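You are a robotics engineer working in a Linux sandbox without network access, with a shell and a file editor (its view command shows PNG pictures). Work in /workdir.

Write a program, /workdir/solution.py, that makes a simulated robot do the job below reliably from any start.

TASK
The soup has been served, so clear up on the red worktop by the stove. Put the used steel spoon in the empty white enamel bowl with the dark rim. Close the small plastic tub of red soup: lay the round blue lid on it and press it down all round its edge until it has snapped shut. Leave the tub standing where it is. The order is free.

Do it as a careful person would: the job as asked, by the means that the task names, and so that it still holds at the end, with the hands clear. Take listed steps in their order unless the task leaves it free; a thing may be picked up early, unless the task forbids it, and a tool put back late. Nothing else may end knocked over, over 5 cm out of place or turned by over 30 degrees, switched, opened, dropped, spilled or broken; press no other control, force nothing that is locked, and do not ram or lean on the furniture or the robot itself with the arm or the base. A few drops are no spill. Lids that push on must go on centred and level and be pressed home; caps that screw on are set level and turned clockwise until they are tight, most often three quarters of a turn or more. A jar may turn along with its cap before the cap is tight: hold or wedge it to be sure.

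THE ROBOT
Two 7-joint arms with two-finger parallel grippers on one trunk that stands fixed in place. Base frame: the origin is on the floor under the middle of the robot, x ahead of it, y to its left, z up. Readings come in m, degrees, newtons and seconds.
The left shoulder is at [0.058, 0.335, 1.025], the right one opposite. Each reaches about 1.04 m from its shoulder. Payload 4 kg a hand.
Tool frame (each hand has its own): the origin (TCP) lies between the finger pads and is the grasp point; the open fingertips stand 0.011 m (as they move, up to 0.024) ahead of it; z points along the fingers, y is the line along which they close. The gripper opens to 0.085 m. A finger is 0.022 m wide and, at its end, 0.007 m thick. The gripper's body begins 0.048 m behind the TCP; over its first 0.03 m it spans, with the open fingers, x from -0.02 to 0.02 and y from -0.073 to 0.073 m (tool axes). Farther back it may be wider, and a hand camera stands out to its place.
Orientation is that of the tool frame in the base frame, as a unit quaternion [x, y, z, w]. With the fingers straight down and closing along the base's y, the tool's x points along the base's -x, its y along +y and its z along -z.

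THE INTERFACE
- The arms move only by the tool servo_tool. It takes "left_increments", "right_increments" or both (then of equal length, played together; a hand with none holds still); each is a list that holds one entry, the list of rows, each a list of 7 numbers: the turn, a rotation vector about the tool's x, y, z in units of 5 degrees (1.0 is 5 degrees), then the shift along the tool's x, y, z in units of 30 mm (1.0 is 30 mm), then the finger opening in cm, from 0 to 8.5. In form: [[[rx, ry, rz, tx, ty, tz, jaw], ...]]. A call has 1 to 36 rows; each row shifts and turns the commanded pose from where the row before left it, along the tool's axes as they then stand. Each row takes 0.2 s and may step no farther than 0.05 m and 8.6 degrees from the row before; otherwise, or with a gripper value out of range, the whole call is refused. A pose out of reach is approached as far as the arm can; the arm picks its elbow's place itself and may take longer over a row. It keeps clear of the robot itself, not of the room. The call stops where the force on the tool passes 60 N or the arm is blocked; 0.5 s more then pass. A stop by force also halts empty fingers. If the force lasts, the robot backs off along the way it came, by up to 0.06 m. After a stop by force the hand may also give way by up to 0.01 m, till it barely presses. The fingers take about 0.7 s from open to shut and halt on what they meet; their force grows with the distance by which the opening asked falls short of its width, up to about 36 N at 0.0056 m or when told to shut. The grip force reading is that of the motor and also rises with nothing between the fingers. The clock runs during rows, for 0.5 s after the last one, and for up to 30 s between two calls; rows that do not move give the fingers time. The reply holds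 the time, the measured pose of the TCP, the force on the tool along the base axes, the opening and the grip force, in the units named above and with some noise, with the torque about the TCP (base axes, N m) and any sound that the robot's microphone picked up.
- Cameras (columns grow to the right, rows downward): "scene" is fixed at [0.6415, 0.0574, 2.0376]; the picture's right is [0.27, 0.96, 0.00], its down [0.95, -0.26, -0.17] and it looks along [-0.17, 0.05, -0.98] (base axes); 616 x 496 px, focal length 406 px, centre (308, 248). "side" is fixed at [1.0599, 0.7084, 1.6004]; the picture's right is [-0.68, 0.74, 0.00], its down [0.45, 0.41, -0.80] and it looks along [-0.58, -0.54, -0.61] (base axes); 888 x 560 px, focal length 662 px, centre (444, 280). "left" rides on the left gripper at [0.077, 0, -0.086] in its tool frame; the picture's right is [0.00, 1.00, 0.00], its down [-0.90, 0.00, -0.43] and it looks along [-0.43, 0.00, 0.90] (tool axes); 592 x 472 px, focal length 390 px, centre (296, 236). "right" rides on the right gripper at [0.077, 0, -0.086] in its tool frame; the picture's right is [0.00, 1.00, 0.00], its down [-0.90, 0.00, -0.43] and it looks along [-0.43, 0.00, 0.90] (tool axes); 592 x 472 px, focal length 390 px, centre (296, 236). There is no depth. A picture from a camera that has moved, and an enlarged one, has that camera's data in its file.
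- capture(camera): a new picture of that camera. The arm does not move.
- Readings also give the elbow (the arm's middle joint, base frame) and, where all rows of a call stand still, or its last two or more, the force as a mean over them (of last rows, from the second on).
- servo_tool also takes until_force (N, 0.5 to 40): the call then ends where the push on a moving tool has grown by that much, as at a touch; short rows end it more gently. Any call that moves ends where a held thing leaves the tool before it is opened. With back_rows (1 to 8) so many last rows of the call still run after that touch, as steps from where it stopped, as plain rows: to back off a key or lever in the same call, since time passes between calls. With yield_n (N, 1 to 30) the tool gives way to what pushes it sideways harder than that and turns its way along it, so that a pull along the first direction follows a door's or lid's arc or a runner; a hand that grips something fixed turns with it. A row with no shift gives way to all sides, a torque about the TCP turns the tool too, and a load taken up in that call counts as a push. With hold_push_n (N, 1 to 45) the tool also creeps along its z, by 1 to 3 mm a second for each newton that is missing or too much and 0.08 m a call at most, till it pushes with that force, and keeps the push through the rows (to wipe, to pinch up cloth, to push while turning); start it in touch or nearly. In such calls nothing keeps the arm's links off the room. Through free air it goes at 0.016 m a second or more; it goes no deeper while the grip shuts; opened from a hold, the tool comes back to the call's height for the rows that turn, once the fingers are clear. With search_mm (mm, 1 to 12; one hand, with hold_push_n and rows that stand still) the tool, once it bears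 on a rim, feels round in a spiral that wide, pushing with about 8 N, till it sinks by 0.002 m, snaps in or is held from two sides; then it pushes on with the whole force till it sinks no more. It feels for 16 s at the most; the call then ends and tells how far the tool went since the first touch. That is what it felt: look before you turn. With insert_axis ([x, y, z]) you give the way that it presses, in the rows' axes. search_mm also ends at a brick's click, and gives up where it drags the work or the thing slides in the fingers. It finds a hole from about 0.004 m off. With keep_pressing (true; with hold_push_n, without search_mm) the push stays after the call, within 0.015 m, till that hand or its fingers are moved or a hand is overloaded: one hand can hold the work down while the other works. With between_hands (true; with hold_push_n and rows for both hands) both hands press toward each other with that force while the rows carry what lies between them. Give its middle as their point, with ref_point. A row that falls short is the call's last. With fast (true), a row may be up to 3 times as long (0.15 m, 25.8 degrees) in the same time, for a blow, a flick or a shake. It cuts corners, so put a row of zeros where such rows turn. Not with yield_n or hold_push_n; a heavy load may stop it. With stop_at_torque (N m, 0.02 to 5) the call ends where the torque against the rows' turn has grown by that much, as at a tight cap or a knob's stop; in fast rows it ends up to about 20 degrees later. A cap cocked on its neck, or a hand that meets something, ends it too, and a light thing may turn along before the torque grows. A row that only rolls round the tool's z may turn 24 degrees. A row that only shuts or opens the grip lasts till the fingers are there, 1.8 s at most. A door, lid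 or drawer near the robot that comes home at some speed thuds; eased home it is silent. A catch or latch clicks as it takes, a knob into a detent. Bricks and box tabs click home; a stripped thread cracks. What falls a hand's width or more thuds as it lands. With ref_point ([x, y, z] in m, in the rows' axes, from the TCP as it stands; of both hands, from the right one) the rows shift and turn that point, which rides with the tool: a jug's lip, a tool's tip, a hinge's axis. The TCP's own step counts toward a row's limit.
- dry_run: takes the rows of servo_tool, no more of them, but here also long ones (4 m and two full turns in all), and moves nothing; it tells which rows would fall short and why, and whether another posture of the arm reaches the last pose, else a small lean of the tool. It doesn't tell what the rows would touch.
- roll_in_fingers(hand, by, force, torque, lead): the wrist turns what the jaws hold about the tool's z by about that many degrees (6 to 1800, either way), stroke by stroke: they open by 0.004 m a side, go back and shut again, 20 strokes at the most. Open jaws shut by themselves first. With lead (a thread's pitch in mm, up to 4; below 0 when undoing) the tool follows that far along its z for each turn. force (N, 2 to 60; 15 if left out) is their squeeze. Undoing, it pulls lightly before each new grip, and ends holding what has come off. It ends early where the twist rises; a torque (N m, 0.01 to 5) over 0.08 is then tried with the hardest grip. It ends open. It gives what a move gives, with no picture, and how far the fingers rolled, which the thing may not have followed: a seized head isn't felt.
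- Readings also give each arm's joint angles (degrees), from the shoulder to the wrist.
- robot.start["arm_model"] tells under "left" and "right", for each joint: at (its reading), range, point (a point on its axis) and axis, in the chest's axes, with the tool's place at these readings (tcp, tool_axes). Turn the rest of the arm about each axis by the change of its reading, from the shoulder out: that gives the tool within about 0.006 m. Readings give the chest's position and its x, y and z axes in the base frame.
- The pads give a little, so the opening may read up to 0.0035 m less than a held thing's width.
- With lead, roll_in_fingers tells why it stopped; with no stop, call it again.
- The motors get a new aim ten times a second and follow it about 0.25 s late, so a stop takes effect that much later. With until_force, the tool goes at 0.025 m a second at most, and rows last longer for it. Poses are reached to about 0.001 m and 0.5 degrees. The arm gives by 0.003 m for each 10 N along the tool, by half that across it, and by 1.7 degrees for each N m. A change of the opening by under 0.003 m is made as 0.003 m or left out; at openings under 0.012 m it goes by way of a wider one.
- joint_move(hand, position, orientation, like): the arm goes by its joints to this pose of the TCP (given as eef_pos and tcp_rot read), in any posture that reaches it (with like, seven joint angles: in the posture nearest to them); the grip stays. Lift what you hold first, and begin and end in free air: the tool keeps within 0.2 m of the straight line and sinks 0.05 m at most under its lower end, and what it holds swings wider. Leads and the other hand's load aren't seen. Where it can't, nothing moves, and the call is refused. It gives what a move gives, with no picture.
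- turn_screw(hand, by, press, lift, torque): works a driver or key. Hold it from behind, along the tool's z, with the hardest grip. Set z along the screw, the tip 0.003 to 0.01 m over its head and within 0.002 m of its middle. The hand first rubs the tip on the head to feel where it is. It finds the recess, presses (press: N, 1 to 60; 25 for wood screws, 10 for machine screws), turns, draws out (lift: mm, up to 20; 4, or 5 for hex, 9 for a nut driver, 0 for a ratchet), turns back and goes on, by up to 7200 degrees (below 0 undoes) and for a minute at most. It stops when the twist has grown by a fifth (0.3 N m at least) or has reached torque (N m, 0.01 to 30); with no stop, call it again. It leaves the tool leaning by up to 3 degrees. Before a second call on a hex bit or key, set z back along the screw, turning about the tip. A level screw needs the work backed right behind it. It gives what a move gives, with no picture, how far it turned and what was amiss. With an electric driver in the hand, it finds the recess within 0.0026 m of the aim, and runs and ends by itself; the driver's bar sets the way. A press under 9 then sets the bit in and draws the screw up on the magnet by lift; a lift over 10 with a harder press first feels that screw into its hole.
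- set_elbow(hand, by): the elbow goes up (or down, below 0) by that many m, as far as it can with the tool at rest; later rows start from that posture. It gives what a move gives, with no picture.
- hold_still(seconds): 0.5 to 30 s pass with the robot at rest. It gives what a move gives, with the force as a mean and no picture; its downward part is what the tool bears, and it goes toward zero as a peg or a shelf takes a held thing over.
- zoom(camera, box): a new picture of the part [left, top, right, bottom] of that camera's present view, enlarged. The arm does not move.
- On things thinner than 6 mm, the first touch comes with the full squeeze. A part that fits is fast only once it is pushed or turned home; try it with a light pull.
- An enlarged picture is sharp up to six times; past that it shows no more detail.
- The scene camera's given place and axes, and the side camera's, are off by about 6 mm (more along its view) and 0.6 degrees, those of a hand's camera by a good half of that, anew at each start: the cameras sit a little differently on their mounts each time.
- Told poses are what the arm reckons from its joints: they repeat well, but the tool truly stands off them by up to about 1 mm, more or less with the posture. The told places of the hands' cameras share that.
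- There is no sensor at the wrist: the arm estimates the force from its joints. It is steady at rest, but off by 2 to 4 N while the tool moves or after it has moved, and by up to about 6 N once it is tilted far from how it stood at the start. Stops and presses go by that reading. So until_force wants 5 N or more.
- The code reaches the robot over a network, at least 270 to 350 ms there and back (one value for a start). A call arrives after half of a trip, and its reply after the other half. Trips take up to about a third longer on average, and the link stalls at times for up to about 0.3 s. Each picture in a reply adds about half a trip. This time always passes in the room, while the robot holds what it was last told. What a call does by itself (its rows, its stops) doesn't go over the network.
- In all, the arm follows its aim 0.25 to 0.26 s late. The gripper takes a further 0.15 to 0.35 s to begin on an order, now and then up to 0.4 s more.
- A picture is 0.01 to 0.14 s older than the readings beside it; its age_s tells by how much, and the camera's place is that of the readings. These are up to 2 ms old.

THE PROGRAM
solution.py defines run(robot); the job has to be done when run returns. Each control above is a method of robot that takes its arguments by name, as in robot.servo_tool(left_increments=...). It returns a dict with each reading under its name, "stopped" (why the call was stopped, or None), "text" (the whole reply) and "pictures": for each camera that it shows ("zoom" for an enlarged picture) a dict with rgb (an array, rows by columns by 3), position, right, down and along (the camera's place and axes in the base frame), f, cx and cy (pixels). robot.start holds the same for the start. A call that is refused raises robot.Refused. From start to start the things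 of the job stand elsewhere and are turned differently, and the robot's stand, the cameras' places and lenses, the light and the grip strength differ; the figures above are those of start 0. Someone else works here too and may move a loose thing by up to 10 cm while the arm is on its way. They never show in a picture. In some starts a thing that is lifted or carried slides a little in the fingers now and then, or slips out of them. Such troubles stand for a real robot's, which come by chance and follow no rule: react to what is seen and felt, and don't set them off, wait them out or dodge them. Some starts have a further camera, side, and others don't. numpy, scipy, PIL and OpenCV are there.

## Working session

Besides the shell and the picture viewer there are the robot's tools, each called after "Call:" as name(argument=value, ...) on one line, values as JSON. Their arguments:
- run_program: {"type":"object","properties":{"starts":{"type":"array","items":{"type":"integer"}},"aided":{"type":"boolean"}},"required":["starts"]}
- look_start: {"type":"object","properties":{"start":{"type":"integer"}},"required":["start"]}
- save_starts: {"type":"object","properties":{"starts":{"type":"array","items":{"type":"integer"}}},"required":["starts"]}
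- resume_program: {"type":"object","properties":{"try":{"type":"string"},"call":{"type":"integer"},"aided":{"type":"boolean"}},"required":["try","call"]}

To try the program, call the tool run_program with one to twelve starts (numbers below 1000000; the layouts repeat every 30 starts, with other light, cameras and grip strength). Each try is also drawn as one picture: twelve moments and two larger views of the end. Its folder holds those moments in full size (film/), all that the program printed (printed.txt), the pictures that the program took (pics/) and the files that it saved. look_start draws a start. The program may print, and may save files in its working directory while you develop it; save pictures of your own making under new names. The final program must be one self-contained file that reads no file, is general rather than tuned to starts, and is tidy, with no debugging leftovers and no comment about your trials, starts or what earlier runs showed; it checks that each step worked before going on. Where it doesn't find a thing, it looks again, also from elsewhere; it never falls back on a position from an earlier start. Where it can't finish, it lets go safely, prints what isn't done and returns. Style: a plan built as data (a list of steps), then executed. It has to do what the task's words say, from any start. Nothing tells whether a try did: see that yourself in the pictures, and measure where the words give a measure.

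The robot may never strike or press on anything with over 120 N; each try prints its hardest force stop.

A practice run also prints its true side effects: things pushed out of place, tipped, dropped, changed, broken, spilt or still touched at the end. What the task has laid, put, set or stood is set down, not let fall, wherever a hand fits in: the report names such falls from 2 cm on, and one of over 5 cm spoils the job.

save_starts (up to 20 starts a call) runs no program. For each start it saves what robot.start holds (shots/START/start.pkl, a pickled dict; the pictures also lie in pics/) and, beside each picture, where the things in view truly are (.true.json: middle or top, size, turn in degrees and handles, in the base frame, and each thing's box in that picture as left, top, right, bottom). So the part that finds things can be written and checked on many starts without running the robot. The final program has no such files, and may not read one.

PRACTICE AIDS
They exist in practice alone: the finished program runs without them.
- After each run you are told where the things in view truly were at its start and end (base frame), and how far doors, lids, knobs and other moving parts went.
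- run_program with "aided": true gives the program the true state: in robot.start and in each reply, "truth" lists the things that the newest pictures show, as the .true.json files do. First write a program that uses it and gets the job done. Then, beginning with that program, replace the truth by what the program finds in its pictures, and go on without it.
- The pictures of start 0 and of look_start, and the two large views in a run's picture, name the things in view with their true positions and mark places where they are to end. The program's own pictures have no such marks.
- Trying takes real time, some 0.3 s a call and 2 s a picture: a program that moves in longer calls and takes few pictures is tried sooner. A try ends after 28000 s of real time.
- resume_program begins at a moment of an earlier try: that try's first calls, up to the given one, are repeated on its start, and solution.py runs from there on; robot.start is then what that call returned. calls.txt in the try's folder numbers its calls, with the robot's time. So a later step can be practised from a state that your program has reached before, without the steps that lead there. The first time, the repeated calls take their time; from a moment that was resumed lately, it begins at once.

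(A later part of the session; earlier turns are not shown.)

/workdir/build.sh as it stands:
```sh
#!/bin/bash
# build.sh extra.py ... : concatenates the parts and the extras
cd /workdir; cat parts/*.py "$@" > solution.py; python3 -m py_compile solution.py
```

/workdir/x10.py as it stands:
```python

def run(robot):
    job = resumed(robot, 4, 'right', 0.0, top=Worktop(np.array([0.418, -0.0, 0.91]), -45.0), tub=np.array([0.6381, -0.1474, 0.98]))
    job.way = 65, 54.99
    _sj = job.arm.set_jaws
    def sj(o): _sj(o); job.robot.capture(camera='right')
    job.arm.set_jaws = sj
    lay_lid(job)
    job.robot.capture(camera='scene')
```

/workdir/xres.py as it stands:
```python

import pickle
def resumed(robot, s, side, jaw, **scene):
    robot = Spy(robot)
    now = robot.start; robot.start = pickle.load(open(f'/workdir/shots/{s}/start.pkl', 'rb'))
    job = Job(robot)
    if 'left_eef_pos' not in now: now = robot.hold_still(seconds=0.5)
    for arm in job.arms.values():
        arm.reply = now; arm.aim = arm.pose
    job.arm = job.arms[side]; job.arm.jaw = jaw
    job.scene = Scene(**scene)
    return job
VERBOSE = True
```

```bash
cd /workdir && cat parts/g_job.py parts/h_spoon.py
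```

```text
# ---------------------------------------------------------------- what is known of the scene

@dataclass
class Scene:
    """Round things are given by the middle of their top. `spoon` lies on the worktop; `handle` stands out of the bowl."""
    top: Worktop = None
    bowl: np.ndarray = None
    tub: np.ndarray = None
    lid: np.ndarray = None
    spoon: Spoon = None
    handle: np.ndarray = None
    lid_up: np.ndarray = None

    @property
    def complete(self):
        return all(thing is not None for thing in (self.bowl, self.tub, self.lid, self.spoon or self.handle))

    @property
    def covered(self):
        if self.lid is None or self.tub is None:
            return False
        return self.lid[2] > TUB_Z - 0.015 and apart(self.lid, self.tub) < TUB_R

    @property
    def centred(self):
        return self.covered and apart(self.lid, self.tub) < 0.007 and self.lid_up[2] > np.cos(np.radians(2.5))

    def note(self, view, spoon_lifted):
        """Fill in what is still missing from this picture. Only a spoon that has been lifted can be in the bowl."""
        if self.bowl is None:
            self.bowl = find_bowl(view, self.top)
        if self.spoon is None and self.handle is None:
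            self.spoon = find_spoon(view, self.top)
            if self.spoon is None and self.bowl is not None and spoon_lifted:
                self.handle = find_handle(view, self.bowl)
        if self.lid is None:
            self.lid, self.lid_up = find_lid(view, self.top)
        if self.tub is None and self.lid is not None and self.lid[2] > TUB_Z - 0.015:
            self.tub = find_tub_under(view, self.lid)
        if self.tub is None:
            self.tub = find_tub(view, self.top)

    def can_slide(self, path, radius, itself):
        """Whether a thing sliding along the path (first axis) keeps off the others, or at least comes no nearer to them."""
        to_stove = TOP_WIDTH - self.top.local(path)[..., 1]
        free = to_stove.min(0) > np.minimum(radius, to_stove[0] - 0.001)
        for name, foot_radius in (('lid', LID_R), ('tub', TUB_R), ('bowl', BOWL_R - 0.005)):
            if name != itself and getattr(self, name) is not None:
                distance = apart(path, getattr(self, name))
                free &= distance.min(0) > np.minimum(radius + foot_radius, distance[0] - 0.001)
        return free

    def room(self, *without):
        shapes = {'tub': TUB, 'lid': LID, 'handle': (0.025, 0.025, 0.01)}
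        posts = [(getattr(self, name), shape) for name, shape in shapes.items()
                 if name not in without and getattr(self, name) is not None]
        back = 0.4 if self.tub is None else np.clip(self.top.local(self.tub)[0] + 0.075, 0.4, 0.455)
        return Room(self.top, posts, self.bowl, back)


class Job:
    def __init__(self, robot):
        self.robot, self.scene = robot, Scene()
        self.arms = {side: Arm(robot, side) for side in ('left', 'right')}
        self.arm = self.arms['left']  # the one at work
        self.way = None  # what one step has planned for the next
        self.spoon_lifted = False
        self.resists = False  # the lid would not snap as it lies
        self.shut = False

    def take(self, side):
        """Make this arm the one at work, with the other out of its way."""
        self.arms['right' if side == 'left' else 'left'].park(self.scene.room())
        self.arm = self.arms[side]
        return self.arm


# Places to look from: the arm, the camera's u, v and height, and the hand's azimuth (from u) and tilt.
VANTAGES = [('left', -0.03, 0.2, 1.41, 0, 44), ('left', 0.1, 0.27, 1.3, 0, 50), ('left', -0.1, 0.2, 1.3, 0, 42),
            ('right', 0.12, -0.1, 1.33, 70, 55)]


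def locate_worktop(job):
    for _ in range(2):
        for camera in ('scene', 'side', 'right', 'left'):
            if camera in job.robot.start['pictures']:
                top = find_worktop(View(job.robot.capture(camera=camera)['pictures'][camera]))
                if top:
                    return top
        for arm in job.arms.values():
            arm.park(job.scene.room())
    raise Trouble('the worktop is not to be seen')


def look_from(job, side, u, v, z, azimuth, tilt):
    arm, top, room = job.take(side), job.scene.top, job.scene.room()
    axes = tool_axes(top.azimuth + azimuth, tilt, 180)
    pose = top.point(u, v, z) - axes @ [0.077, 0, -0.086], axes
    arm.swing(pose, arm.plan(room, pick([pose, pose], None), OPEN, np.zeros(1))[1], room)
    arm.set_jaws(OPEN)
    return arm.look()


def survey(job):
    """Find everything anew, looking from one place after another while something is missing."""
    job.scene.top = job.scene.top or locate_worktop(job)
    scene = Scene(job.scene.top)
    for vantage in VANTAGES:
        try:
            view = look_from(job, *vantage)
        except Trouble as trouble:
            print(f'Cannot look from there: {trouble}.')
            continue
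        top, support = fit_worktop(view, scene.top, 0.03)
        if support > 0.6 and scene.top is job.scene.top:
            scene.top = top
        scene.note(view, job.spoon_lifted)
        if scene.complete:
            break
    job.scene = scene


# ---------------------------------------------------------------- the spoon

EDGE_GAP, FACE_GAP = 0.04, 0.025  # openings for taking the handle by its edges and by its faces
HANDLE_THICK = 0.003
SPOON_INSIDE = 0.044  # how far inside the front edge the spoon's middle is left for taking it
SPOON_ALONG = np.arange(-0.09, 0.091, 0.015)
SPOON_RADII = np.where(SPOON_ALONG > 0.035, 0.025, 0.015)  # with some room to spare


def look_at_spoon(job):
    """The spoon as seen from close by; it has to be about where it was."""
    known = job.scene.spoon
    spoon, support = fit_spoon(job.arm.look(), known)
    if support < 0.2 or apart(spoon.centre, known.centre) > 0.01 or abs(wrap(spoon.azimuth - known.azimuth)) > 5:
        raise Trouble('the spoon is no longer where it was')
    job.scene.spoon = spoon
    return spoon


def face_pinch(spoon, roll):
    return edge_on(spoon.point(-0.068) + HANDLE_THICK / 2 * UP, spoon.azimuth, roll=roll)


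def carry_stops(pinch, bowl, azimuth, roll):
    """Off the worktop, up past the rim, over the bowl, and down till the head is at its floor and the handle at its rim."""
    release = edge_on(at_height(bowl - 0.086 * heading(azimuth), BOWL_Z + 0.016), azimuth, 52, roll)
    return [shifted(pinch, 0.02 * UP), shifted(pinch, 0.135 * UP), shifted(release, 0.11 * UP), release]


def ways_to_bowl(job, spoons):
    """Ways of taking these spoons by the handle's faces and leaning them in the bowl: which spoon, the hand's roll,
    the spoon's azimuth in the bowl, the stops and the cost (infinite for a handle that does not overhang enough)."""
    scene, chain = job.scene, job.arms['left'].chain
    which, roll, azimuth = grid(np.arange(len(spoons.azimuth)), (-90, 90), (-40, -20, 0, 20)).T
    spoons = Spoon(spoons.centre[which], spoons.azimuth[which])
    pinch = face_pinch(spoons, roll)
    stops = pinch_stops(pinch) + carry_stops(pinch, scene.bowl, azimuth, roll)
    stops = [entry_above(chain, scene.top, stops[0]), *stops, *leaving_stops(chain, scene.top, stops[-1])]
    free = scene.room().is_clear(carried(hand_balls(FACE_GAP) + [0, 0, 0, 0.003], pinch))
    free &= (apart(spoons.point(SPOON_ALONG[:, None]), scene.bowl) > BOWL_R + SPOON_RADII[:, None] - 0.01).all(0)
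    return which, roll, azimuth, stops, np.where(free, np.abs(azimuth) / 30 + 0.3 * (roll > 0), np.inf)


def spoon_slides(job):
    """Slides that end just inside the front edge: the shift, the turn, the share of the shift made before turning, and
    the cost. The cheap ones leave the handle over the edge so that it can be taken; the others come nearer to that."""
    scene, spoon, top = job.scene, job.scene.spoon, job.scene.top
    v, twist = grid(np.arange(0.15, 0.31, 0.03), np.arange(-210, 211, 15)).T
    ends = Spoon(top.point(SPOON_INSIDE, v, TOP_Z), spoon.azimuth + twist)
    which, _, _, stops, costs = ways_to_bowl(job, ends)
    usable = np.nonzero(np.isfinite(costs))[0]
    good = which[usable[job.arms['left'].passable(scene.room(), pick(stops, usable), FACE_GAP)[0]]]
    choices, skew = np.bincount(good, minlength=len(v)), np.abs(wrap(ends.azimuth - top.azimuth + 20))
    cost = np.where(choices, 10 / (1 + choices) + skew / 40 + 10 * np.abs(v - 0.23), 6 + skew / 15 + 20 * v)
    cost += np.abs(twist) / 180
    which, lead = grid(np.arange(len(v)), (0, 0.5, 1)).T
    shift, twist, cost = (values[which.astype(int)] for values in (ends.centre - spoon.centre, twist, cost))
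    share = np.linspace(0, 1, 20)[:, None]
    path = Spoon(spoon.centre + np.r_[share * lead, lead + share * (1 - lead)][..., None] * shift,
                 spoon.azimuth + np.r_[0 * share, share] * twist)
    free = scene.can_slide(np.moveaxis(path.point(SPOON_ALONG[:, None, None]), 0, -2), SPOON_RADII, 'spoon').all(-1)
    free &= (apart(shift, 0 * shift) > 0.015) | (twist != 0)
    return shift[free], twist[free], lead[free], cost[free] + 0.2 * lead[free]


def spoon_holds(spoon):
    """Ways of holding a lying spoon: where along it, the hand's axes, whether the fingers pinch the handle's edges
    or, for a spoon too far off for that, just press on it, and the cost."""
    pinches = grid((-0.062, -0.04, -0.015, 0.005), [spoon.azimuth], np.arange(-55, 56, 11), (0, 180), [1])
    presses = grid((-0.03, -0.06), (-45, -15, 15), (20, 35, 50), [180], [0])
    along, azimuth, tilt, roll, pinched = np.r_[pinches, presses].T
    cost = (tilt / 50) ** 2 + 25 * np.abs(along + 0.04) + 0.5 * (tilt * (roll - 90) < -900) + 25 * (1 - pinched)
    return along, tool_axes(azimuth, tilt, roll), pinched > 0, cost


def sliding_stops(hold, spoon, shift, twist, lead):
    """The poses of a hand that holds the spoon: before it turns, halfway through the turn, and at the end."""
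    stops = []
    for share in (0, 0.5, 1):
        rotation, moved = turn('z', share * twist), np.asarray(lead + share * (1 - lead))[..., None] * shift
        stops.append((spoon.centre + moved + turned(rotation, hold[0] - spoon.centre), rotation @ hold[1]))
    return stops


def plan_slide(job):
    """The cheapest way for either arm to slide the spoon: the arm, its first posture and stops, the hold and the slide."""
    scene, room, ways = job.scene, job.scene.room(), []
    (*holds, hold_cost), (*slides, slide_cost) = spoon_holds(scene.spoon), spoon_slides(job)
    h, s = grid(np.arange(len(hold_cost)), np.arange(len(slide_cost))).T
    (along, axes, pinched), slide = (values[h] for values in holds), [values[s] for values in slides]
    start = fingertip_pose(scene.spoon.point(along), axes)
    path = [shifted(stop, 0.006 * UP) for stop in sliding_stops(start, scene.spoon, *slide)]
    over_spoon = shifted(fingertip_pose(scene.spoon.point(holds[0]), holds[1]), 0.006 * UP)
    free = room.is_clear(carried(hand_balls(EDGE_GAP), over_spoon))[h]
    cost = np.where(free & (pinched | (np.abs(slide[1]) <= 60)), hold_cost[h] + slide_cost[s], np.inf)
    for side, arm in job.arms.items():
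        lifted = shifted(path[-1], 0.02 * UP)
        stops = [*approach_stops(arm.chain, scene.top, start), *path, lifted, *leaving_stops(arm.chain, scene.top, lifted)]
        with contextlib.suppress(Trouble):
            best, posture = arm.plan(room, stops, EDGE_GAP, cost)
            hold = along[best], axes[best], pinched[best]
            ways.append((side, posture, pick(stops[:2], best), hold, [values[best] for values in slide]))
            cost = np.where(cost < cost[best] - 1, cost, np.inf)
    if not ways:
        raise Trouble('neither arm can slide the spoon')
    return ways[-1]


def touch_down(arm, pose, press):
    """Feel down to what the fingertips meet at this pose, and aim `press` (m) deeper. Returns the height of the touch."""
    for _ in range(3):
        if arm.feel(shifted(pose, -0.012 * UP), 5) and arm.pose[0][2] < pose[0][2] + 0.005:
            height = arm.aim[0][2]
            arm.move(shifted(arm.aim, -press * UP))
            return height
    raise Trouble('the fingertips did not touch down where expected')


def slide_spoon(job):
    side, posture, (entry, hover), (along, axes, pinched), (shift, twist, lead) = plan_slide(job)
    arm, planned = job.take(side), job.scene.spoon
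    arm.set_jaws(EDGE_GAP if pinched else 0.0)
    arm.swing(entry, posture, job.scene.room())
    arm.move(hover)
    spoon = look_at_spoon(job)
    askew = spoon.azimuth - planned.azimuth
    hold = fingertip_pose(spoon.point(along) + (0 if pinched else HANDLE_THICK) * UP, turn('z', askew) @ axes)
    arm.move(shifted(hold, 0.025 * UP), pace=0.015)
    arm.settle(shifted(hold, 0.012 * UP))
    look_at_spoon(job)
    height = touch_down(arm, hold, 0.003 if pinched else 0.007)
    arm.set_jaws(0.0)
    if pinched and abs(arm.gap - handle_width(along)) > 0.003:
        arm.set_jaws(EDGE_GAP)
        raise Trouble('the fingers missed the spoon')
    hold = at_height(hold[0], height + (0.001 if pinched else -0.007)), hold[1]
    path = sliding_stops(hold, spoon, shift + planned.centre - spoon.centre, twist - askew, lead)
    arm.move(hold, *path, pace=0.008, swing=5)
    arm.set_jaws(EDGE_GAP if pinched else 0.0)
    arm.move(shifted(arm.aim, 0.025 * UP), pace=0.008)
    arm.withdraw(job.scene.top)


def bring_spoon_to_edge(job):
    for _ in range(4):
        scene = job.scene
        if scene.spoon is None or scene.bowl is None:
            raise Trouble('the spoon or the bowl is not to be seen')
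        _, roll, azimuth, stops, costs = ways_to_bowl(job, Spoon(scene.spoon.centre[None], np.array([scene.spoon.azimuth])))
        with contextlib.suppress(Trouble):
            best, posture = job.arms['left'].plan(scene.room(), stops, FACE_GAP, costs)
            job.way = roll[best], azimuth[best], pick(stops, best)[0], posture
            return
        slide_spoon(job)
        survey(job)
    raise Trouble('the spoon does not get to the edge')


def pinch_faces(arm, pinch, thickness, name):
    """Come in level over and under a thing's overhanging part, and shut the fingers on it."""
    _, level, pinch = pinch_stops(pinch)
    arm.settle(level, pace=0.015)
    if arm.feel(shifted(pinch, arm.aim[0] - level[0]), 6, pace=0.004):
        raise Trouble(f'the fingers met something on the way to the {name}')
    opening = arm.jaw
    arm.set_jaws(0.0)
    if not arm.holds or abs(arm.gap - thickness) > 0.002:
        arm.set_jaws(opening)
        arm.move(level, pace=0.008)
        raise Trouble(f'the fingers missed the {name}')


def pick_up_spoon(job):
    scene, arm, (roll, azimuth, entry, posture) = job.scene, job.take('left'), job.way
    arm.swing(entry, posture, scene.room())
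    arm.set_jaws(FACE_GAP)
    arm.move(pinch_stops(face_pinch(scene.spoon, roll))[0])
    pinch = face_pinch(look_at_spoon(job), roll)
    pinch_faces(arm, pinch, HANDLE_THICK, 'spoon')
    job.spoon_lifted = True
    for stop in carry_stops(pinch, scene.bowl, azimuth, roll)[:2]:
        arm.move(stop, pace=0.015)


def set_spoon_in_bowl(job):
    scene, arm, (roll, azimuth, *_) = job.scene, job.arm, job.way
    arm.move(carry_stops(arm.aim, scene.bowl, azimuth, roll)[2], pace=0.02, swing=5)
    view = arm.look()
    bowl, support = fit_round(view, np.log(view.pale + 15), BOWL, scene.bowl, 0.7)
    if support < 0.3 or apart(bowl, scene.bowl) > 0.01:
        raise Trouble('the bowl is no longer where it was')
    if not arm.holds:
        raise Trouble('the spoon is no longer in the fingers')
    release = carry_stops(arm.aim, bowl, azimuth, roll)[3]
    arm.trail.append(arm.aim)
    if arm.feel(shifted(release, 0.02 * UP), 6, pace=0.005):
        raise Trouble('the spoon met something over the bowl')
    arm.feel(shifted(release, arm.aim[0] - arm.pose[0]), 6)
    arm.set_jaws(0.02)
    arm.move(shifted(arm.aim, -0.02 * arm.aim[1][:, 2]), pace=0.005)
    arm.withdraw(scene.top)
```

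```bash
cd /workdir && cat parts/i_lid.py parts/j_plan.py
```

```text
# ---------------------------------------------------------------- the lid

PUSH_GAP, PINCH_GAP = 0.045, 0.035
LID_INSIDE = 0.024  # how far inside the free edge the lid's middle is left for taking it
PINCH_DEPTH = 0.015  # how far the fingertips reach in over its rim
CARRY_Z = 1.06  # high enough for the lid to clear the tub even if it sags in the fingers


def pushing_pose(lid, way, axes, gap, low):
    """Poses at which the fingers, reaching down to `low`, just touch a lid from behind so as to push it `way`."""
    half = gap / 2
    points = grid((-0.011, 0, 0.011), (-half - 0.007, -half, half, half + 0.007), tip_reach(gap) - np.arange(0, 0.03, 0.001))
    points = points @ np.swapaxes(axes, -1, -2)
    height = low - points[..., 2].min(-1)
    touches = points[..., 2] + height[..., None] <= lid[..., 2:]
    across = np.cross(UP, way)
    middle = (turned(points, across) * touches).sum(-1, keepdims=True) / touches.sum(-1, keepdims=True)
    chord = np.sqrt(np.maximum(LID_R ** 2 - (turned(points, across) - middle) ** 2, 0))
    behind = np.where(touches, chord + turned(points, way), 0).max(-1, keepdims=True)
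    return at_height(lid - behind * way - middle * across, height), axes


def look_at_lid(job, most=0.008):
    """See the lying lid and the worktop's edge from close by; both have to be about where they were."""
    scene, view = job.scene, job.arm.look()
    lid, support = fit_round(view, view.blue, LID, scene.lid, 60, most)
    if support < 0.2 or apart(lid, scene.lid) > most:
        raise Trouble('the lid is no longer where it was')
    top, support = fit_worktop(view, scene.top, 0.008)
    if support > 0.3 and abs(top.local(lid) - scene.top.local(lid))[1] < 0.006:
        scene.top = top
    scene.lid = lid


def slide_lid(job):
    """Push the lid with two fingers to the free edge, or, where the tub is in the way, first to the front."""
    scene, top, room, arm = job.scene, job.scene.top, job.scene.room('lid'), job.take('right')
    goals = np.r_[grid(np.arange(0.05, 0.33, 0.01), [LID_INSIDE]), grid((0.07, 0.11), (0.08, 0.14, 0.2))]
    which, tilt, roll = grid(np.arange(len(goals)), (20, 30, 8, -15), (180, 0)).T
    u, v = goals[which].T
    goal, low = top.point(u, v, TOP_Z + LID_H), TOP_Z + 0.003
    lid = at_height(scene.lid, TOP_Z + LID_H)
    way = unit(goal - lid)
    axes = tool_axes(bearing(-way), tilt, roll)
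    start, end = (pushing_pose(centre, way, axes, PUSH_GAP, low) for centre in (lid - 0.012 * way, goal))
    stops = approach_stops(arm.chain, top, start) + [start, end, shifted(end, 0.03 * UP - 0.008 * way)]
    path = lid + np.linspace(0, 1, 20)[:, None, None] * (goal - lid)
    free = (apart(goal, scene.tub) > 0.125) & (apart(goal, lid) > np.where(v > LID_INSIDE, 0.03, 0.004))
    free &= scene.can_slide(path, LID_R, 'lid')
    cost = (20 * apart(goal, lid) + np.abs(tilt - 20) / 20 + 0.3 * (roll == 0) + 6 * (v > LID_INSIDE)
            + 60 * np.maximum(0.15 - apart(goal, scene.tub), 0) + 60 * np.maximum(0.07 - u, 0))
    best, posture = arm.plan(room, stops, PUSH_GAP, np.where(free, cost, np.inf))
    stops, way, axes = pick(stops, best), way[best], axes[best]
    arm.set_jaws(PUSH_GAP)
    arm.swing(stops[0], posture, room)
    arm.move(stops[1])
    look_at_lid(job)
    goal = scene.top.point(*top.local(goal[best]))
    start, end = (pushing_pose(centre, way, axes, PUSH_GAP, low) for centre in (scene.lid - 0.012 * way, goal))
    arm.move(shifted(start, 0.025 * UP), pace=0.015)
    if not shows_lid(arm.look(), scene.lid):
        raise Trouble('the lid is no longer where it was')
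    if arm.feel(start, 6, pace=0.003) or arm.feel(end, 10, pace=0.005):
        raise Trouble('the fingers met something while pushing the lid')
    arm.move(shifted(end, -0.008 * way), pace=0.004)
    arm.move(shifted(end, 0.03 * UP - 0.008 * way), arm.chain.drawn_in(shifted(end, 0.1 * UP), 0.71), pace=0.015)
    scene.lid = goal
    look_at_lid(job, 0.02)
    arm.withdraw(top)


def lid_pinch(lid, azimuth):
    return edge_on(lid - (LID_R - PINCH_DEPTH) * heading(azimuth) - LID_H / 2 * UP, azimuth)


def lift_stops(pinch, inward):
    """Off the worktop and, as soon as the lower finger allows, in over it."""
    stops = (0.02, 0), (0.04, 0.5), (0.075, 1), (CARRY_Z - TOP_Z - LID_H / 2, 1)
    return [shifted(pinch, rise * UP + share * inward) for rise, share in stops]


def laying_stops(tub, azimuth):
    """High and low over the tub; the lid on its rim and the lower finger just outside it; that finger lowered; drawn
    back, even from a lid that has slid deep into the fingers; and pushing the lid on, rising with its near edge."""
    stops = ((LID_R + 0.01, CARRY_Z, 92), (LID_R + 0.01, TUB_Z + 0.035, 92), (LID_R, TUB_Z + 0.007, 92),
             (LID_R, TUB_Z - 0.003, 87), (LID_R + 0.047, TUB_Z - 0.007, 87), (LID_R - 0.002, TUB_Z + 0.003, 87))
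    return [edge_on(at_height(tub - radius * heading(azimuth), z + 0 * azimuth), azimuth, tilt) for radius, z, tilt in stops]


def plan_lid(job):
    """The hand's azimuths for taking the lid and laying it on, its lift inward, and its first stop and posture."""
    scene, arm = job.scene, job.arms['right']
    take, lay, inward = grid(np.arange(-20, 46, 5), np.arange(-20, 46, 5), (0.05, 0.025, 0)).T
    cost = (np.abs(take - 10) + np.abs(lay - 10) + np.abs(take - lay)) / 30 - 40 * inward
    take, lay, inward = take + scene.top.azimuth + 90, lay + scene.top.azimuth + 90, np.outer(inward, scene.top.v)
    free = apart(scene.lid + inward, scene.tub) > 0.122
    free &= scene.bowl is None or apart(scene.lid + inward, scene.bowl) > 0.145
    stops = pinch_stops(lid_pinch(scene.lid, take))
    stops = [entry_above(arm.chain, scene.top, stops[0]), *stops]
    room = scene.room('lid', 'tub')
    free &= room.is_clear(carried(hand_balls(PINCH_GAP) + [0, 0, 0, 0.002], stops[-1]))
    stops += lift_stops(stops[-1], inward) + laying_stops(scene.tub, lay)
    best, posture = arm.plan(room, stops, PINCH_GAP, np.where(free, cost, np.inf))
    return take[best], lay[best], inward[best], pick(stops, best)[0], posture


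def bring_lid_to_edge(job):
    scene = job.scene
    if scene.lid is None or scene.tub is None:
        raise Trouble('the lid or the tub is not to be seen')
    for _ in range(3):
        if abs(scene.top.local(scene.lid)[1] - LID_INSIDE) < 0.008 and apart(scene.lid, scene.tub) > 0.122:
            job.way = plan_lid(job)
            return
        slide_lid(job)
    raise Trouble('the lid does not get to the edge')


def pick_up_lid(job):
    scene, arm, (azimuth, _, inward, entry, posture) = job.scene, job.take('right'), job.way
    arm.swing(entry, posture, scene.room())
    arm.set_jaws(PINCH_GAP)
    arm.move(pinch_stops(lid_pinch(scene.lid, azimuth))[0])
    look_at_lid(job)
    pinch = lid_pinch(scene.lid, azimuth)
    pinch_faces(arm, pinch, LID_H, 'lid')
    for stop in lift_stops(pinch, inward):
        arm.move(stop, pace=0.012)
    lid_in_hand(arm, arm.look())


def lid_in_hand(arm, view):
    """Where the lid is in the fingers. It can sag about the pinched edge, but has to be about level."""
    edge = arm.pose[0] + arm.pose[1] @ [0, LID_H / 2, tip_reach(0) - PINCH_DEPTH]
    sags = arm.pose[1] @ turn('x', np.arange(0, 37, 4))
    fits = [fit_tilted_lid(view, edge + LID_R * axes[:, 2], axes[:, 1], 0.004) for axes in sags]
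    lid, normal, support = max(fits, key=lambda fit: fit[2])
    if not arm.holds or support < 0.5 or normal[2] < np.cos(np.radians(12)):
        raise Trouble('the lid has slipped in the fingers')
    return lid


def lay_lid(job):
    """Lay the lid on the rim, short of the middle by the finger under it, and push it on till it drops into place."""
    scene, arm, azimuth = job.scene, job.arm, job.way[1]
    for stop in laying_stops(scene.tub, azimuth)[:2]:
        arm.move(stop, pace=0.015, swing=4)
        view = arm.look()
        lid = lid_in_hand(arm, view)
        tub, support = fit_round(view, view.pale, TUB, scene.tub, 50, 0.01)
        if support < 0.3 or apart(tub, scene.tub) > 0.01:
            raise Trouble('the tub is no longer where it was')
    across = heading(azimuth + 90)
    stops = laying_stops(tub - across * ((lid - arm.pose[0]) @ across), azimuth)[2:]
    above = shifted(stops[0], 0.02 * UP)
    arm.settle(above)
    down, lowered, back, pushed = (shifted(stop, arm.aim[0] - above[0]) for stop in stops)
    arm.feel(down, 6)
    arm.set_jaws(0.014)
    arm.move(lowered, pace=0.002, swing=1)
    arm.set_jaws(PINCH_GAP)
    arm.move(back, pace=0.004)
    arm.set_jaws(0.0)
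    if arm.holds:
        raise Trouble('the lid is still between the fingers')
    arm.move(pushed, pace=0.0015)
    arm.withdraw(scene.top)


def look_at_cover(job, entry, posture, hover):
    """Bring the open hand over the tub and see the lid from close by; it has to be about where it was."""
    job.arm.set_jaws(OPEN)
    job.arm.swing(entry, posture, job.scene.room())
    job.arm.move(hover)
    lid, _, support = fit_tilted_lid(job.arm.look(), job.scene.lid)
    if support < 0.3 or apart(lid, job.scene.lid) > 0.008:
        raise Trouble('the tub is no longer where it was')
    return lid


def centre_lid(job):
    """Push a lid that lies askew on the rim into place, from the side on which it hangs over and rising with its edge."""
    scene, arm = job.scene, job.take('right')
    offset = at_height(scene.tub - scene.lid, 0)
    veer, azimuth, tilt, roll = grid(np.arange(-60, 61, 20), np.arange(-45, 76, 15), (10, 25, 40, 50), (180, 120, 240)).T
    way, axes = heading(bearing(offset - 0.1 * scene.lid_up) + veer), tool_axes(azimuth, tilt, roll)
    low = TUB_Z - 0.009 - 0.022 * np.sin(np.radians(tilt))
    start = pushing_pose(at_height(scene.lid - 0.007 * way, TUB_Z + 0.002), way, axes, 0.0, low)
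    end = shifted(start, (np.maximum(way @ offset, 0.003)[:, None] + 0.009) * way + 0.006 * UP)
    stops = approach_stops(arm.chain, scene.top, fingertip_pose(scene.lid, axes, OPEN))[:2]
    stops += [shifted(start, 0.035 * UP), start, end, shifted(end, -0.006 * way), shifted(end, 0.03 * UP - 0.006 * way)]
    cost = (veer / 25) ** 2 + tilt / 20 + 4 * np.abs((axes[..., 1] * way).sum(1)) + (roll != 180)
    best, posture = arm.plan(scene.room('lid', 'tub'), stops, 0.0, cost)
    entry, hover, *stops = pick(stops, best)
    correction = at_height(look_at_cover(job, entry, posture, hover) - scene.lid, 0)
    above, start, end, *away = (shifted(stop, correction) for stop in stops)
    arm.set_jaws(0.0)
    arm.settle(above, pace=0.02)
    if arm.feel(start, 6, pace=0.003):
        raise Trouble('the fingers met something beside the lid')
    arm.move(end, pace=0.0015)
    arm.move(*away, pace=0.004)
    arm.move(hover, entry)
    job.resists = False


def edge_points(lid):
    """Where to press round the lid's edge: just inside the tub's foot, so that the tub cannot tip."""
    return lid + 0.044 * heading(np.arange(0, 360, 45))


def snap_lid(job):
    """Press on two opposite sides of the edge at once, so that the lid goes on level."""
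    scene, arm = job.scene, job.take('right')
    lid = at_height(scene.lid, TUB_Z + 0.005)
    azimuth, tilt = grid(np.arange(-45, 76, 15), (15, 25, 35, 45, 55)).T
    axes = tool_axes(azimuth, tilt, 180)
    stops = approach_stops(arm.chain, scene.top, fingertip_pose(lid, axes, OPEN))
    stops += [fingertip_pose(point + z * UP, axes) for point in edge_points(lid) for z in (0.015, -0.005)]
    best, posture = arm.plan(scene.room('lid', 'tub'), stops, 0.0, np.abs(tilt - 25) / 15 + np.abs(azimuth + 25) / 25)
    job.way = entry, hover = pick(stops[:2], best)
    scene.lid = at_height(look_at_cover(job, entry, posture, hover), lid[2])
    press = fingertip_pose(scene.lid, axes[best], OPEN)
    arm.move(shifted(press, 0.015 * UP))
    arm.feel(shifted(press, -0.04 * UP), 32)
    arm.move(shifted(press, 0.02 * UP), pace=0.005)
    job.resists = 'snap' not in arm.heard
    if job.resists:
        raise Trouble('the lid did not snap shut')


def press_round_edge(job):
    arm, lid, axes = job.arm, job.scene.lid, job.arm.aim[1]
    arm.move(fingertip_pose(lid + 0.02 * UP, axes))
    arm.set_jaws(0.0)
    for point in edge_points(lid):
        press = fingertip_pose(point, axes)
        arm.move(shifted(press, 0.008 * UP), pace=0.015)
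        if not arm.feel(shifted(press, -0.03 * UP), 12, pace=0.003):
            raise Trouble('the lid is not under the fingertips')
        arm.move(shifted(press, 0.008 * UP), pace=0.006)
    job.shut = True
    arm.move(fingertip_pose(lid + 0.03 * UP, axes), *job.way[::-1])


# ---------------------------------------------------------------- the plan

@dataclass
class Goal:
    name: str
    steps: list
    tries: int
    done: callable
    ready: callable = lambda job: True


PLAN = [
    Goal('put the spoon in the bowl', [bring_spoon_to_edge, pick_up_spoon, set_spoon_in_bowl], tries=20,
         done=lambda job: job.scene.handle is not None),
    Goal('lay the lid on the tub', [bring_lid_to_edge, pick_up_lid, lay_lid], tries=20,
         done=lambda job: job.scene.covered),
    Goal('centre the lid', [centre_lid], tries=4, ready=lambda job: job.scene.covered,
         done=lambda job: job.shut or (job.scene.centred and not job.resists)),
    Goal('press the lid shut all round', [snap_lid, press_round_edge], tries=6, ready=lambda job: job.scene.covered,
         done=lambda job: job.scene.covered and job.shut),
]


def let_go(job):
    """Take what is held back the way it came, set it down, and part the fingers."""
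    arm = job.arm
    if arm.holds:
        origin, *stops = arm.trail or [arm.aim]
        if stops:
            arm.move(*stops[::-1], pace=0.012, swing=4)
        arm.feel(origin, 5)
        arm.set_jaws(arm.gap + 0.02)
    elif arm.jaw == 0:
        arm.set_jaws(0.012)


def recover(job):
    """Get the hand empty and up into free air; tells whether it is empty."""
    for _ in range(3):
        try:
            let_go(job)
            job.arm.withdraw(job.scene.top)
            break
        except Trouble as trouble:
            print(f'While backing off: {trouble}.')
    return not job.arm.holds


def run(robot):
    job = Job(robot)
    tried = {goal.name: 0 for goal in PLAN}
    while True:
        try:
            survey(job)
        except Trouble as trouble:
            print(f'Cannot go on: {trouble}.')
            break
        open_goals = [goal for goal in PLAN if tried[goal.name] < goal.tries and goal.ready(job) and not goal.done(job)]
        if not open_goals:
            break
        goal = min(open_goals, key=lambda goal: tried[goal.name] // 4)  # one that keeps failing lets the others go first
        tried[goal.name] += 1
        print(f'Now: {goal.name}.')
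        try:
            for step in goal.steps:
                step(job)
        except Trouble as trouble:
            print(f'That did not work: {trouble}.')
            if not recover(job):
                break
    for goal in PLAN:
        print(f'{"Done" if goal.done(job) else "NOT DONE"}: {goal.name}.')
```

```bash
cd /workdir && sed -i 's/\[0.418, -0.0, 0.91\]/[0.3931, 0.0203, 0.91]/' x10.py && cat x10.py && ./build.sh xdev.py xres.py x10.py && grep -n "#13[0-9] \|#14[0-5] " runs/053_start184/log.txt | cut -c1-200
```

```text
def run(robot):
    job = resumed(robot, 4, 'right', 0.0, top=Worktop(np.array([0.3931, 0.0203, 0.91]), -45.0), tub=np.array([0.6381, -0.1474, 0.98]))
    job.way = 65, 54.99
    _sj = job.arm.set_jaws
    def sj(o): _sj(o); job.robot.capture(camera='right')
    job.arm.set_jaws = sj
    lay_lid(job)
    job.robot.capture(camera='scene')
261:  #130 servo_tool r t=308 [0.5092, -0.0667, 1.0601] F [2.9, -0.4, 0.0] gap 0.0096 G 41.3 [  -4   36   -1  131 -111   85 -102]
262:  #131 capture right 
274:  #132 servo_tool r t=313 [0.5835, -0.2189, 1.0594] F [2.2, 0.6, -0.5] gap 0.0096 G 40.5 [ -18   40    6  121 -104   92 -109]
275:  #133 capture right 
288:  #134 servo_tool r t=315 [0.5834, -0.2193, 1.0138] F [2.0, -0.6, 1.0] gap 0.0096 G 41.4 [ -19   47    6  121 -104   93 -102]
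289:  #135 capture right 
302:  #136 servo_tool r t=318 [0.5935, -0.2157, 1.0058] F [1.5, 0.0, 0.2] gap 0.0096 G 41.4 [ -18   49    5  119 -105   93 -102]
303:  #137 servo_tool r t=319 [0.5936, -0.2173, 1.0071] F [1.3, 0.4, -0.1] gap 0.0096 G 40.9 [ -18   49    5  119 -105   93 -103]
304:  #138 servo_tool r t=322 [0.5932, -0.2169, 0.9867] F [2.5, 0.0, 3.3] gap 0.0092 G 41.0 [ -18   52    6  119 -105   94 -100]
305:  #139 servo_tool r t=323 [0.5932, -0.2171, 0.9866] F [2.5, -0.8, 1.4] gap 0.0139 G 0.1 [ -18   52    6  119 -105   94 -100]
306:  #140 servo_tool r t=325 [0.5931, -0.2162, 0.979] F [2.2, -0.4, 1.5] gap 0.0149 G 1.6 [ -16   49    7  120 -104   90 -103]
307:  #141 servo_tool r t=326 [0.5931, -0.2171, 0.9778] F [1.9, 0.0, 1.4] gap 0.0264 G 0.0 [ -16   49    8  120 -104   90 -103]
308:  #142 servo_tool r t=328 [0.578, -0.2391, 0.9782] F [2.2, 1.0, 0.6] gap 0.0264 G 0.0 [ -19   49    9  120 -101   92 -102]
309:  #143 servo_tool r t=330 [0.5781, -0.2389, 0.9781] F [2.1, 1.0, 0.6] gap 0.0106 G 40.8 [ -19   49    9  120 -101   92 -102]
310:  #144 servo_tool r t=335 [0.5939, -0.2159, 0.9849] F [1.5, -0.1, 0.7] gap 0.0106 G 40.7 [ -16   48    7  120 -104   89 -104]
311:  #145 servo_tool r t=336 [0.577, -0.2407, 0.987] F [3.1, 0.5, 0.4] gap 0.0106 G 41.0 [ -20   48    8  121 -100   91 -103]
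```

Call:
resume_program(try="053_start184", call=135, aided=true)

```text
start 184: the program ran to its end; ended at 349 s after 19 calls; force stops 0; side effects: none; picture: runs/055_start184/film.png
truly, at the start (base frame, m): spoon middle [0.667, 0.145, 0.914], turned -80.0 degrees; enamel bowl middle [0.809, 0.016, 0.953], turned -45.0 degrees; soup tub middle [0.638, -0.147, 0.945], turned 50.0 degrees; soup tub lid middle [0.549, -0.011, 0.915], turned -135.0 degrees
truly, at the end (base frame, m): spoon middle [0.783, 0.017, 0.965], turned 2.0 degrees; enamel bowl middle [0.81, 0.016, 0.953], turned -46.0 degrees; soup tub middle [0.638, -0.147, 0.945], turned 50.0 degrees; soup tub lid middle [0.634, -0.149, 0.982], turned -138.0 degrees; shaker cap middle [0.793, -0.262, 1.04], turned -135.0 degrees; sugar shaker middle [0.793, -0.262, 0.977], turned -135.0 degrees; spoon rest middle [0.899, -0.156, 0.922], turned -135.0 degrees
truly, parts that move: front right burner knob turns from 0 (shut) to 170 (open) degrees: 0 at the start, 0 to 0 on the way, 0 at the end; stove-side top drawer slides from 0 (shut) to 410 (open) mm: 0 at the start, 0 to 0 on the way, 0 at the end; back right burner knob turns from 0 (shut) to 170 (open) degrees: 0 at the start, 0 to 0 on the way, 0 at the end; stove-side second drawer slides from 0 (shut) to 410 (open) mm: 0 at the start, 0 to 0 on the way, 0 at the end; hood light switch turns from -12 (shut) to 12 (open) degrees: -12 at the start, -12 to -12 on the way, -12 at the end
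     in hand -> ([ 0.6199 -0.1752  0.9901], [0.2618 0.3636 0.894 ], 0.000)
     in hand -> ([ 0.6169 -0.173   0.9873], [0.2394 0.4388 0.8661], 0.200)
    lid_in_hand -> [ 0.6106 -0.1825  1.0183]
    fit_round -> ([ 0.6341 -0.1493  0.98  ], 0.695)
  #5 servo_tool r t=322 [0.5907, -0.2194, 1.006] F [1.9, 0.6, -0.2] gap 0.0096 G 40.6 [ -18   48    6  120 -104   93 -103]
  #6 servo_tool r t=323 [0.5893, -0.2186, 1.0064] F [2.3, 0.2, -0.5] gap 0.0096 G 40.4 [ -18   48    6  120 -104   93 -103]
  #7 servo_tool r t=326 [0.5895, -0.2191, 0.9876] F [1.4, 0.6, 3.3] gap 0.0096 G 40.8 [ -18   52    5  120 -104   94 -100]
  #8 servo_tool r t=328 [0.5893, -0.219, 0.9859] F [1.5, 0.9, 1.2] gap 0.0139 G 0.1 [ -18   52    5  120 -104   94 -100]
  #9 capture right spoon [0.783, 0.017, 0.965] y2.0 t37 [0.905, 1.024]; bowl [0.81, 0.016, 0.953] y-46.0 t0 [0.91, 0.995]; tub [0.638, -0.147, 0.945] y50.0 t0 [0.91, 0.98]; lid [0.618, -0.176, 0.984] y-142.0 t2 [0.977, 0.992]
  #10 servo_tool r t=330 [0.5892, -0.2185, 0.9787] F [2.3, 0.0, 1.7] gap 0.0149 G 1.4 [ -17   49    7  120 -104   90 -103]
  #11 servo_tool r t=331 [0.5892, -0.2188, 0.9786] F [2.0, -0.3, 1.1] gap 0.0356 G 0.0 [ -17   49    7  120 -104   90 -103]
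  #12 capture right spoon [0.783, 0.017, 0.965] y2.0 t37 [0.905, 1.024]; bowl [0.81, 0.016, 0.953] y-46.0 t0 [0.91, 0.995]; tub [0.638, -0.147, 0.945] y50.0 t0 [0.91, 0.98]; lid [0.617, -0.176, 0.981] y-142.0 t9 [0.964, 0.998]
  #13 servo_tool r t=335 [0.5617, -0.2574, 0.9748] F [2.1, 1.2, 1.0] gap 0.0356 G 0.1 [ -22   49   10  122  -97   94 -101]
  #14 servo_tool r t=337 [0.5618, -0.257, 0.975] F [2.2, 1.3, 1.0] gap 0.0 G 32.7 [ -22   49   10  122  -97   94 -101]
  #15 capture right spoon [0.783, 0.017, 0.965] y2.0 t37 [0.905, 1.024]; bowl [0.81, 0.016, 0.953] y-46.0 t0 [0.91, 0.995]; tub [0.638, -0.147, 0.945] y50.0 t0 [0.91, 0.98]; lid [0.617, -0.176, 0.981] y-142.0 t9 [0.964, 0.998]
  #16 servo_tool r t=345 [0.5895, -0.2175, 0.9865] F [1.3, -0.8, -0.2] gap 0.0 G 32.8 [ -17   48    7  120 -104   89 -104]
  #17 servo_tool r t=346 [0.5727, -0.242, 0.9872] F [3.4, 1.0, -0.1] gap 0.0 G 33.2 [ -20   47    9  121 -100   91 -103]
  #18 servo_tool r t=349 [0.5729, -0.2422, 1.1623] F [2.9, -0.1, 0.3] gap 0.0 G 33.5 [ -18   23   10  115  -96   86 -133]
  #19 capture scene spoon [0.783, 0.017, 0.965] y2.0 t37 [0.905, 1.024]; bowl [0.81, 0.016, 0.953] y-46.0 t0 [0.91, 0.995]; tub [0.638, -0.147, 0.945] y50.0 t0 [0.91, 0.98]; lid [0.634, -0.149, 0.982] y-138.0 t4 [0.972, 0.992]
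```

```bash
cd /workdir && cat par.sh && cat t_sim.py | head -120 && cat t_sim_hooks.py
```

```text
#!/bin/bash
export OMP_NUM_THREADS=1 OPENBLAS_NUM_THREADS=1
S=${4:-t_sim.py}
(python3 $S $1 $2 $3 $(seq 0 2 29) > tmp/a.txt 2>&1 & python3 $S $1 $2 $3 $(seq 1 2 29) > tmp/b.txt 2>&1; wait); cat tmp/a.txt tmp/b.txt | grep -v "NOT DONE" | awk '/!!/{if(++n>1)next} !/!!/{n=0} {print}' | cut -c1-330
"""Planning-only simulation: kinematic robot, true scene instead of vision."""
import sys, time, pickle, copy, io, contextlib
exec(''.join(open(f).read() for f in sorted(__import__('glob').glob('parts/*.py'))))
import dev
np.set_printoptions(suppress=True, precision=3, linewidth=200)
L = pickle.load(open('tmp/layouts.pkl', 'rb'))
calibrate = lambda *a: None
class Fake:
    class Refused(Exception): pass
    def __init__(s, n):
        s.start = dev.start(n); s.r = {k: v for k, v in s.start.items() if k.startswith(('left_', 'right_'))}
        s.ch = {h: Chain(s.start['arm_model'][h], np.array(s.start['chest position']), np.array(s.start['chest axes'])) for h in ('left', 'right')}
        s.aim = {h: (np.array(s.r[h + '_eef_pos']), Rotation.from_quat(s.r[h + '_tcp_rot']).as_matrix()) for h in s.ch}
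        s.width = 0; s.n = 0; s.jm = 0
    def reply(s, h, q, pose):
        s.n += 1; s.aim[h] = pose
        s.r.update({h + '_joint angles': q, h + '_eef_pos': pose[0], h + '_tcp_rot': Rotation.from_matrix(pose[1]).as_quat()})
        return dict(s.r, stopped=None, text='heard: snap' if s.snap else '')
    snap = False
    def servo_tool(s, left_increments=None, right_increments=None, **o):
        h = 'left' if left_increments else 'right'; p, R = s.aim[h]; q = np.array(s.r[h + '_joint angles'])
        for row in (left_increments or right_increments)[0]:
            if o.get('until_force', 0) >= 12 and (p + 0.02 * R[:, 2])[2] < 0.98: s.r[h + '_finger_gap'] = row[6] / 100; return dict(s.reply(h, q, (p, R)), stopped='as much as was asked')
            assert np.linalg.norm(row[:3]) * 5 <= 8.6 and np.linalg.norm(row[3:6]) * 0.03 <= 0.05 and 0 <= row[6] <= 8.5, row
            p = p + R @ np.array(row[3:6]) * 0.03; R = R @ Rotation.from_rotvec(np.radians(5 * np.array(row[:3]))).as_matrix()
            qq, ok = s.ch[h].solve(q[None], (p[None], R[None]), 4); q = qq[0]
            rng = s.ch[h].range
            if not ok[0] or (q < rng[:, 0]).any() or (q > rng[:, 1]).any(): print('!! unreachable', h, p, q, ok)
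            room = Room(W.top, [], None, 0.45)
            if p[2] > 0.95 and not room.is_clear(s.ch[h].balls(q[None], row[6] / 100) - [0, 0, 0, 0.005])[0]: print('!! collision', h, p, q)
        s.r[h + '_finger_gap'] = max(row[6] / 100, s.width)
        return s.reply(h, q, (p, R))
    def joint_move(s, hand, position, like, orientation):
        pose = np.array(position), Rotation.from_quat(orientation).as_matrix(); s.jm += 1
        q = s.ch[hand].solve(np.array([like]), (pose[0][None], pose[1][None]), 5)[0][0]
        return s.reply(hand, q, pose)
    def capture(s, **k): return None
exec(open('t_sim_hooks.py').read())
def displace(W, name, rng):
    for _ in range(1000):
        d = rng.uniform(0.04, 0.1) * heading(rng.uniform(0, 360))
        sp = Spoon(W.spoon.centre + d * (name == 'spoon'), W.spoon.azimuth + (name == 'spoon') * rng.uniform(-25, 25))
        P = {k: getattr(W, k) + d * (name == k) for k in ('lid', 'tub', 'bowl')}; Rr = dict(lid=0.058, tub=0.055, bowl=0.076)
        pts = sp.point(np.linspace(-0.09, 0.09, 10)); l = W.top.local(pts)
        ok = l[:, :2].min() > 0.01 and l[:, 1].max() < 0.39 and l[:, 0].max() < 0.42
        for k in P:
            l = W.top.local(P[k]); ok &= apart(pts, P[k]).min() > Rr[k] + 0.022
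            if k == name: ok &= l[:2].min() > Rr[k] * 0.8 and l[1] < 0.41 - Rr[k] and l[0] < 0.45 - Rr[k]
            for j in P: ok &= j == k or apart(P[j], P[k]) > Rr[j] + Rr[k] + 0.01
        if ok:
            W.spoon = sp
            for k in P: setattr(W, k, P[k])
            return
def one(n, moved, seed):
    global W, ROBOT
    l = L[n]; W = Scene(Worktop(l['corner'], -45.), l['bowl'], l['tub'], l['lid'], Spoon(*l['spoon']), lid_up=UP)
    if moved != 'none': displace(W, moved, np.random.default_rng(seed * 100 + n))
    if ONLY == 'lid': W.spoon, W.handle = None, W.bowl + [-0.103, 0, 0.025]
    desc = 'spoon %s %s lid %s tub %s bowl %s' % (W.spoon and W.top.local(W.spoon.centre)[:2], W.spoon and round(W.spoon.azimuth), *(W.top.local(x)[:2] for x in (W.lid, W.tub, W.bowl)))
    ROBOT = Fake(n); out = io.StringIO(); t = time.time(); NOTES.clear()
    with contextlib.redirect_stdout(out): run(ROBOT)
    lines = [x for x in out.getvalue().splitlines() if not x.startswith(('Now', 'Done', '  ', 'LAY', 'SEAT'))]
    print(n, moved, seed, '%.0fs' % (time.time() - t), 'jm', ROBOT.jm, *NOTES, ('\n   ' + desc + '\n   ' + '\n   '.join(list(dict.fromkeys(x[:110] for x in lines))[:5])) if lines else '', flush=True)
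if __name__ == '__main__':
    ONLY, moved, seed = sys.argv[1], sys.argv[2], int(sys.argv[3])
    if ONLY == 'spoon': del PLAN[1:]
    for n in (list(map(int, sys.argv[4:])) or range(30)): one(n, moved, seed)
NOTES = []
Arm.look = lambda self: None
locate_worktop = lambda job: W.top
def survey(job):
    job.scene.top = W.top
    look_from(job, *VANTAGES[0]); job.scene = copy.deepcopy(W)
look_at_spoon = lambda job: job.scene.spoon
def look_at_lid(job, most=0): W.lid = job.scene.lid
TOUCH = {}
def touch_down(arm, pose, press):
    arm.move(pose); return pose[0][2]
_withdraw = Arm.withdraw
def withdraw(self, top): TOUCH['end'] = self.aim; _withdraw(self, top)
Arm.withdraw = withdraw
def after(name):
    def deco(g):
        f = globals()[name]
        def h(job, *a): return g(f, job, *a)
        globals()[name] = h
        for goal in PLAN: goal.steps[:] = [h if s is f else s for s in goal.steps]
    return deco
_ps = plan_slide
def plan_slide(job):
    t = time.time(); r = _ps(job); TOUCH['plan'] = r; ROBOT.width = handle_width(r[3][0]) * r[3][2]; NOTES.append('(%.0fs)' % (time.time() - t)); return r
@after('slide_spoon')
def _(f, job):
    f(job); ROBOT.width = 0; side, _, _, (along, axes, pinched), (shift, twist, lead) = TOUCH['plan']
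    W.spoon = Spoon(W.spoon.centre + shift, W.spoon.azimuth + twist)
    NOTES.append('%s%s[tilt %.0f tw %.0f ld %.1f -> v %.2f sk %.0f]' % (side[0], 'pinch' if pinched else 'PRESS', np.degrees(np.arccos(min(1, -axes[2, 2]))), twist, lead, W.top.local(W.spoon.centre)[1], wrap(W.spoon.azimuth + 45)))
@after('pick_up_spoon')
def _(f, job):
    ROBOT.width = 0.003; f(job)
@after('set_spoon_in_bowl')
def _(f, job):
    f(job); ROBOT.width = 0
    W.spoon, W.handle = None, W.bowl - 0.103 * heading(job.way[1]) + 0.025 * UP; NOTES.append('roll %d az %d' % job.way[:2])
@after('slide_lid')
def _(f, job): f(job); NOTES.append('slide(%.2f %.2f)' % tuple(W.top.local(W.lid)[:2]))
@after('pick_up_lid')
def _(f, job): ROBOT.width = 0.0097; f(job)
View0 = type('V', (), dict(pale=0)); Arm.look = lambda self: View0
shows_lid = shows_bowl = lambda *a: True
fit_tilted_lid = lambda view, guess, *a, **k: (guess, UP, 1); fit_round = lambda view, image, shape, guess, *a: (guess, 1)
@after('lay_lid')
def _(f, job):
    _sj = job.arm.set_jaws
    def sj(o): ROBOT.width = 0; _sj(o)
    job.arm.set_jaws = sj
    f(job); del job.arm.set_jaws; a = np.random.uniform(-90, 0); W.lid = W.tub + 0.008 * UP + 0.004 * heading(a); W.lid_up = unit(UP + 0.07 * heading(a)); NOTES.append('off%.0f' % a)
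@after('centre_lid')
def _(f, job):
    f(job); W.lid = W.tub + 0.005 * UP; W.lid_up = UP; ROBOT.snap = True
```

```bash
cd /workdir && time ./par.sh lid none 0
```

```text
0 none 0 4s jm 16 slide(0.08 0.02) off-50 
2 none 0 4s jm 16 slide(0.16 0.02) off-69 
4 none 0 4s jm 17 slide(0.13 0.02) off-80 
6 none 0 4s jm 16 slide(0.12 0.02) off-64 
8 none 0 5s jm 17 slide(0.15 0.02) off-26 
10 none 0 5s jm 16 slide(0.17 0.02) off-47 
12 none 0 4s jm 16 slide(0.17 0.02) off-7 
14 none 0 4s jm 16 slide(0.08 0.02) off-82 
16 none 0 5s jm 18 slide(0.15 0.02) off-47 
18 none 0 5s jm 18 slide(0.07 0.02) off-72 
20 none 0 5s jm 18 slide(0.08 0.02) off-63 
22 none 0 5s jm 16 slide(0.17 0.02) off-46 
24 none 0 4s jm 16 slide(0.12 0.02) off-53 
26 none 0 4s jm 16 slide(0.11 0.02) off-63 
28 none 0 3s jm 16 slide(0.08 0.02) off-60 
1 none 0 5s jm 17 slide(0.16 0.02) off-63 
3 none 0 4s jm 16 slide(0.15 0.02) off-23 
5 none 0 4s jm 16 slide(0.17 0.02) off-25 
7 none 0 4s jm 16 slide(0.13 0.02) off-62 
9 none 0 4s jm 16 slide(0.14 0.02) off-70 
11 none 0 4s jm 16 slide(0.12 0.02) off-11 
13 none 0 4s jm 16 slide(0.08 0.02) off-8 
15 none 0 5s jm 16 slide(0.17 0.02) off-59 
17 none 0 4s jm 17 slide(0.13 0.02) off-23 
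19 none 0 4s jm 16 slide(0.15 0.02) off-41 
21 none 0 4s jm 16 slide(0.13 0.02) off-29 
23 none 0 5s jm 16 slide(0.17 0.02) off-40 
25 none 0 4s jm 16 slide(0.15 0.02) off-12 
27 none 0 3s jm 16 slide(0.15 0.02) off-69 
29 none 0 4s jm 16 slide(0.15 0.02) off-84 
real	1m4.488s
user	2m1.743s
sys	0m3.781s
```

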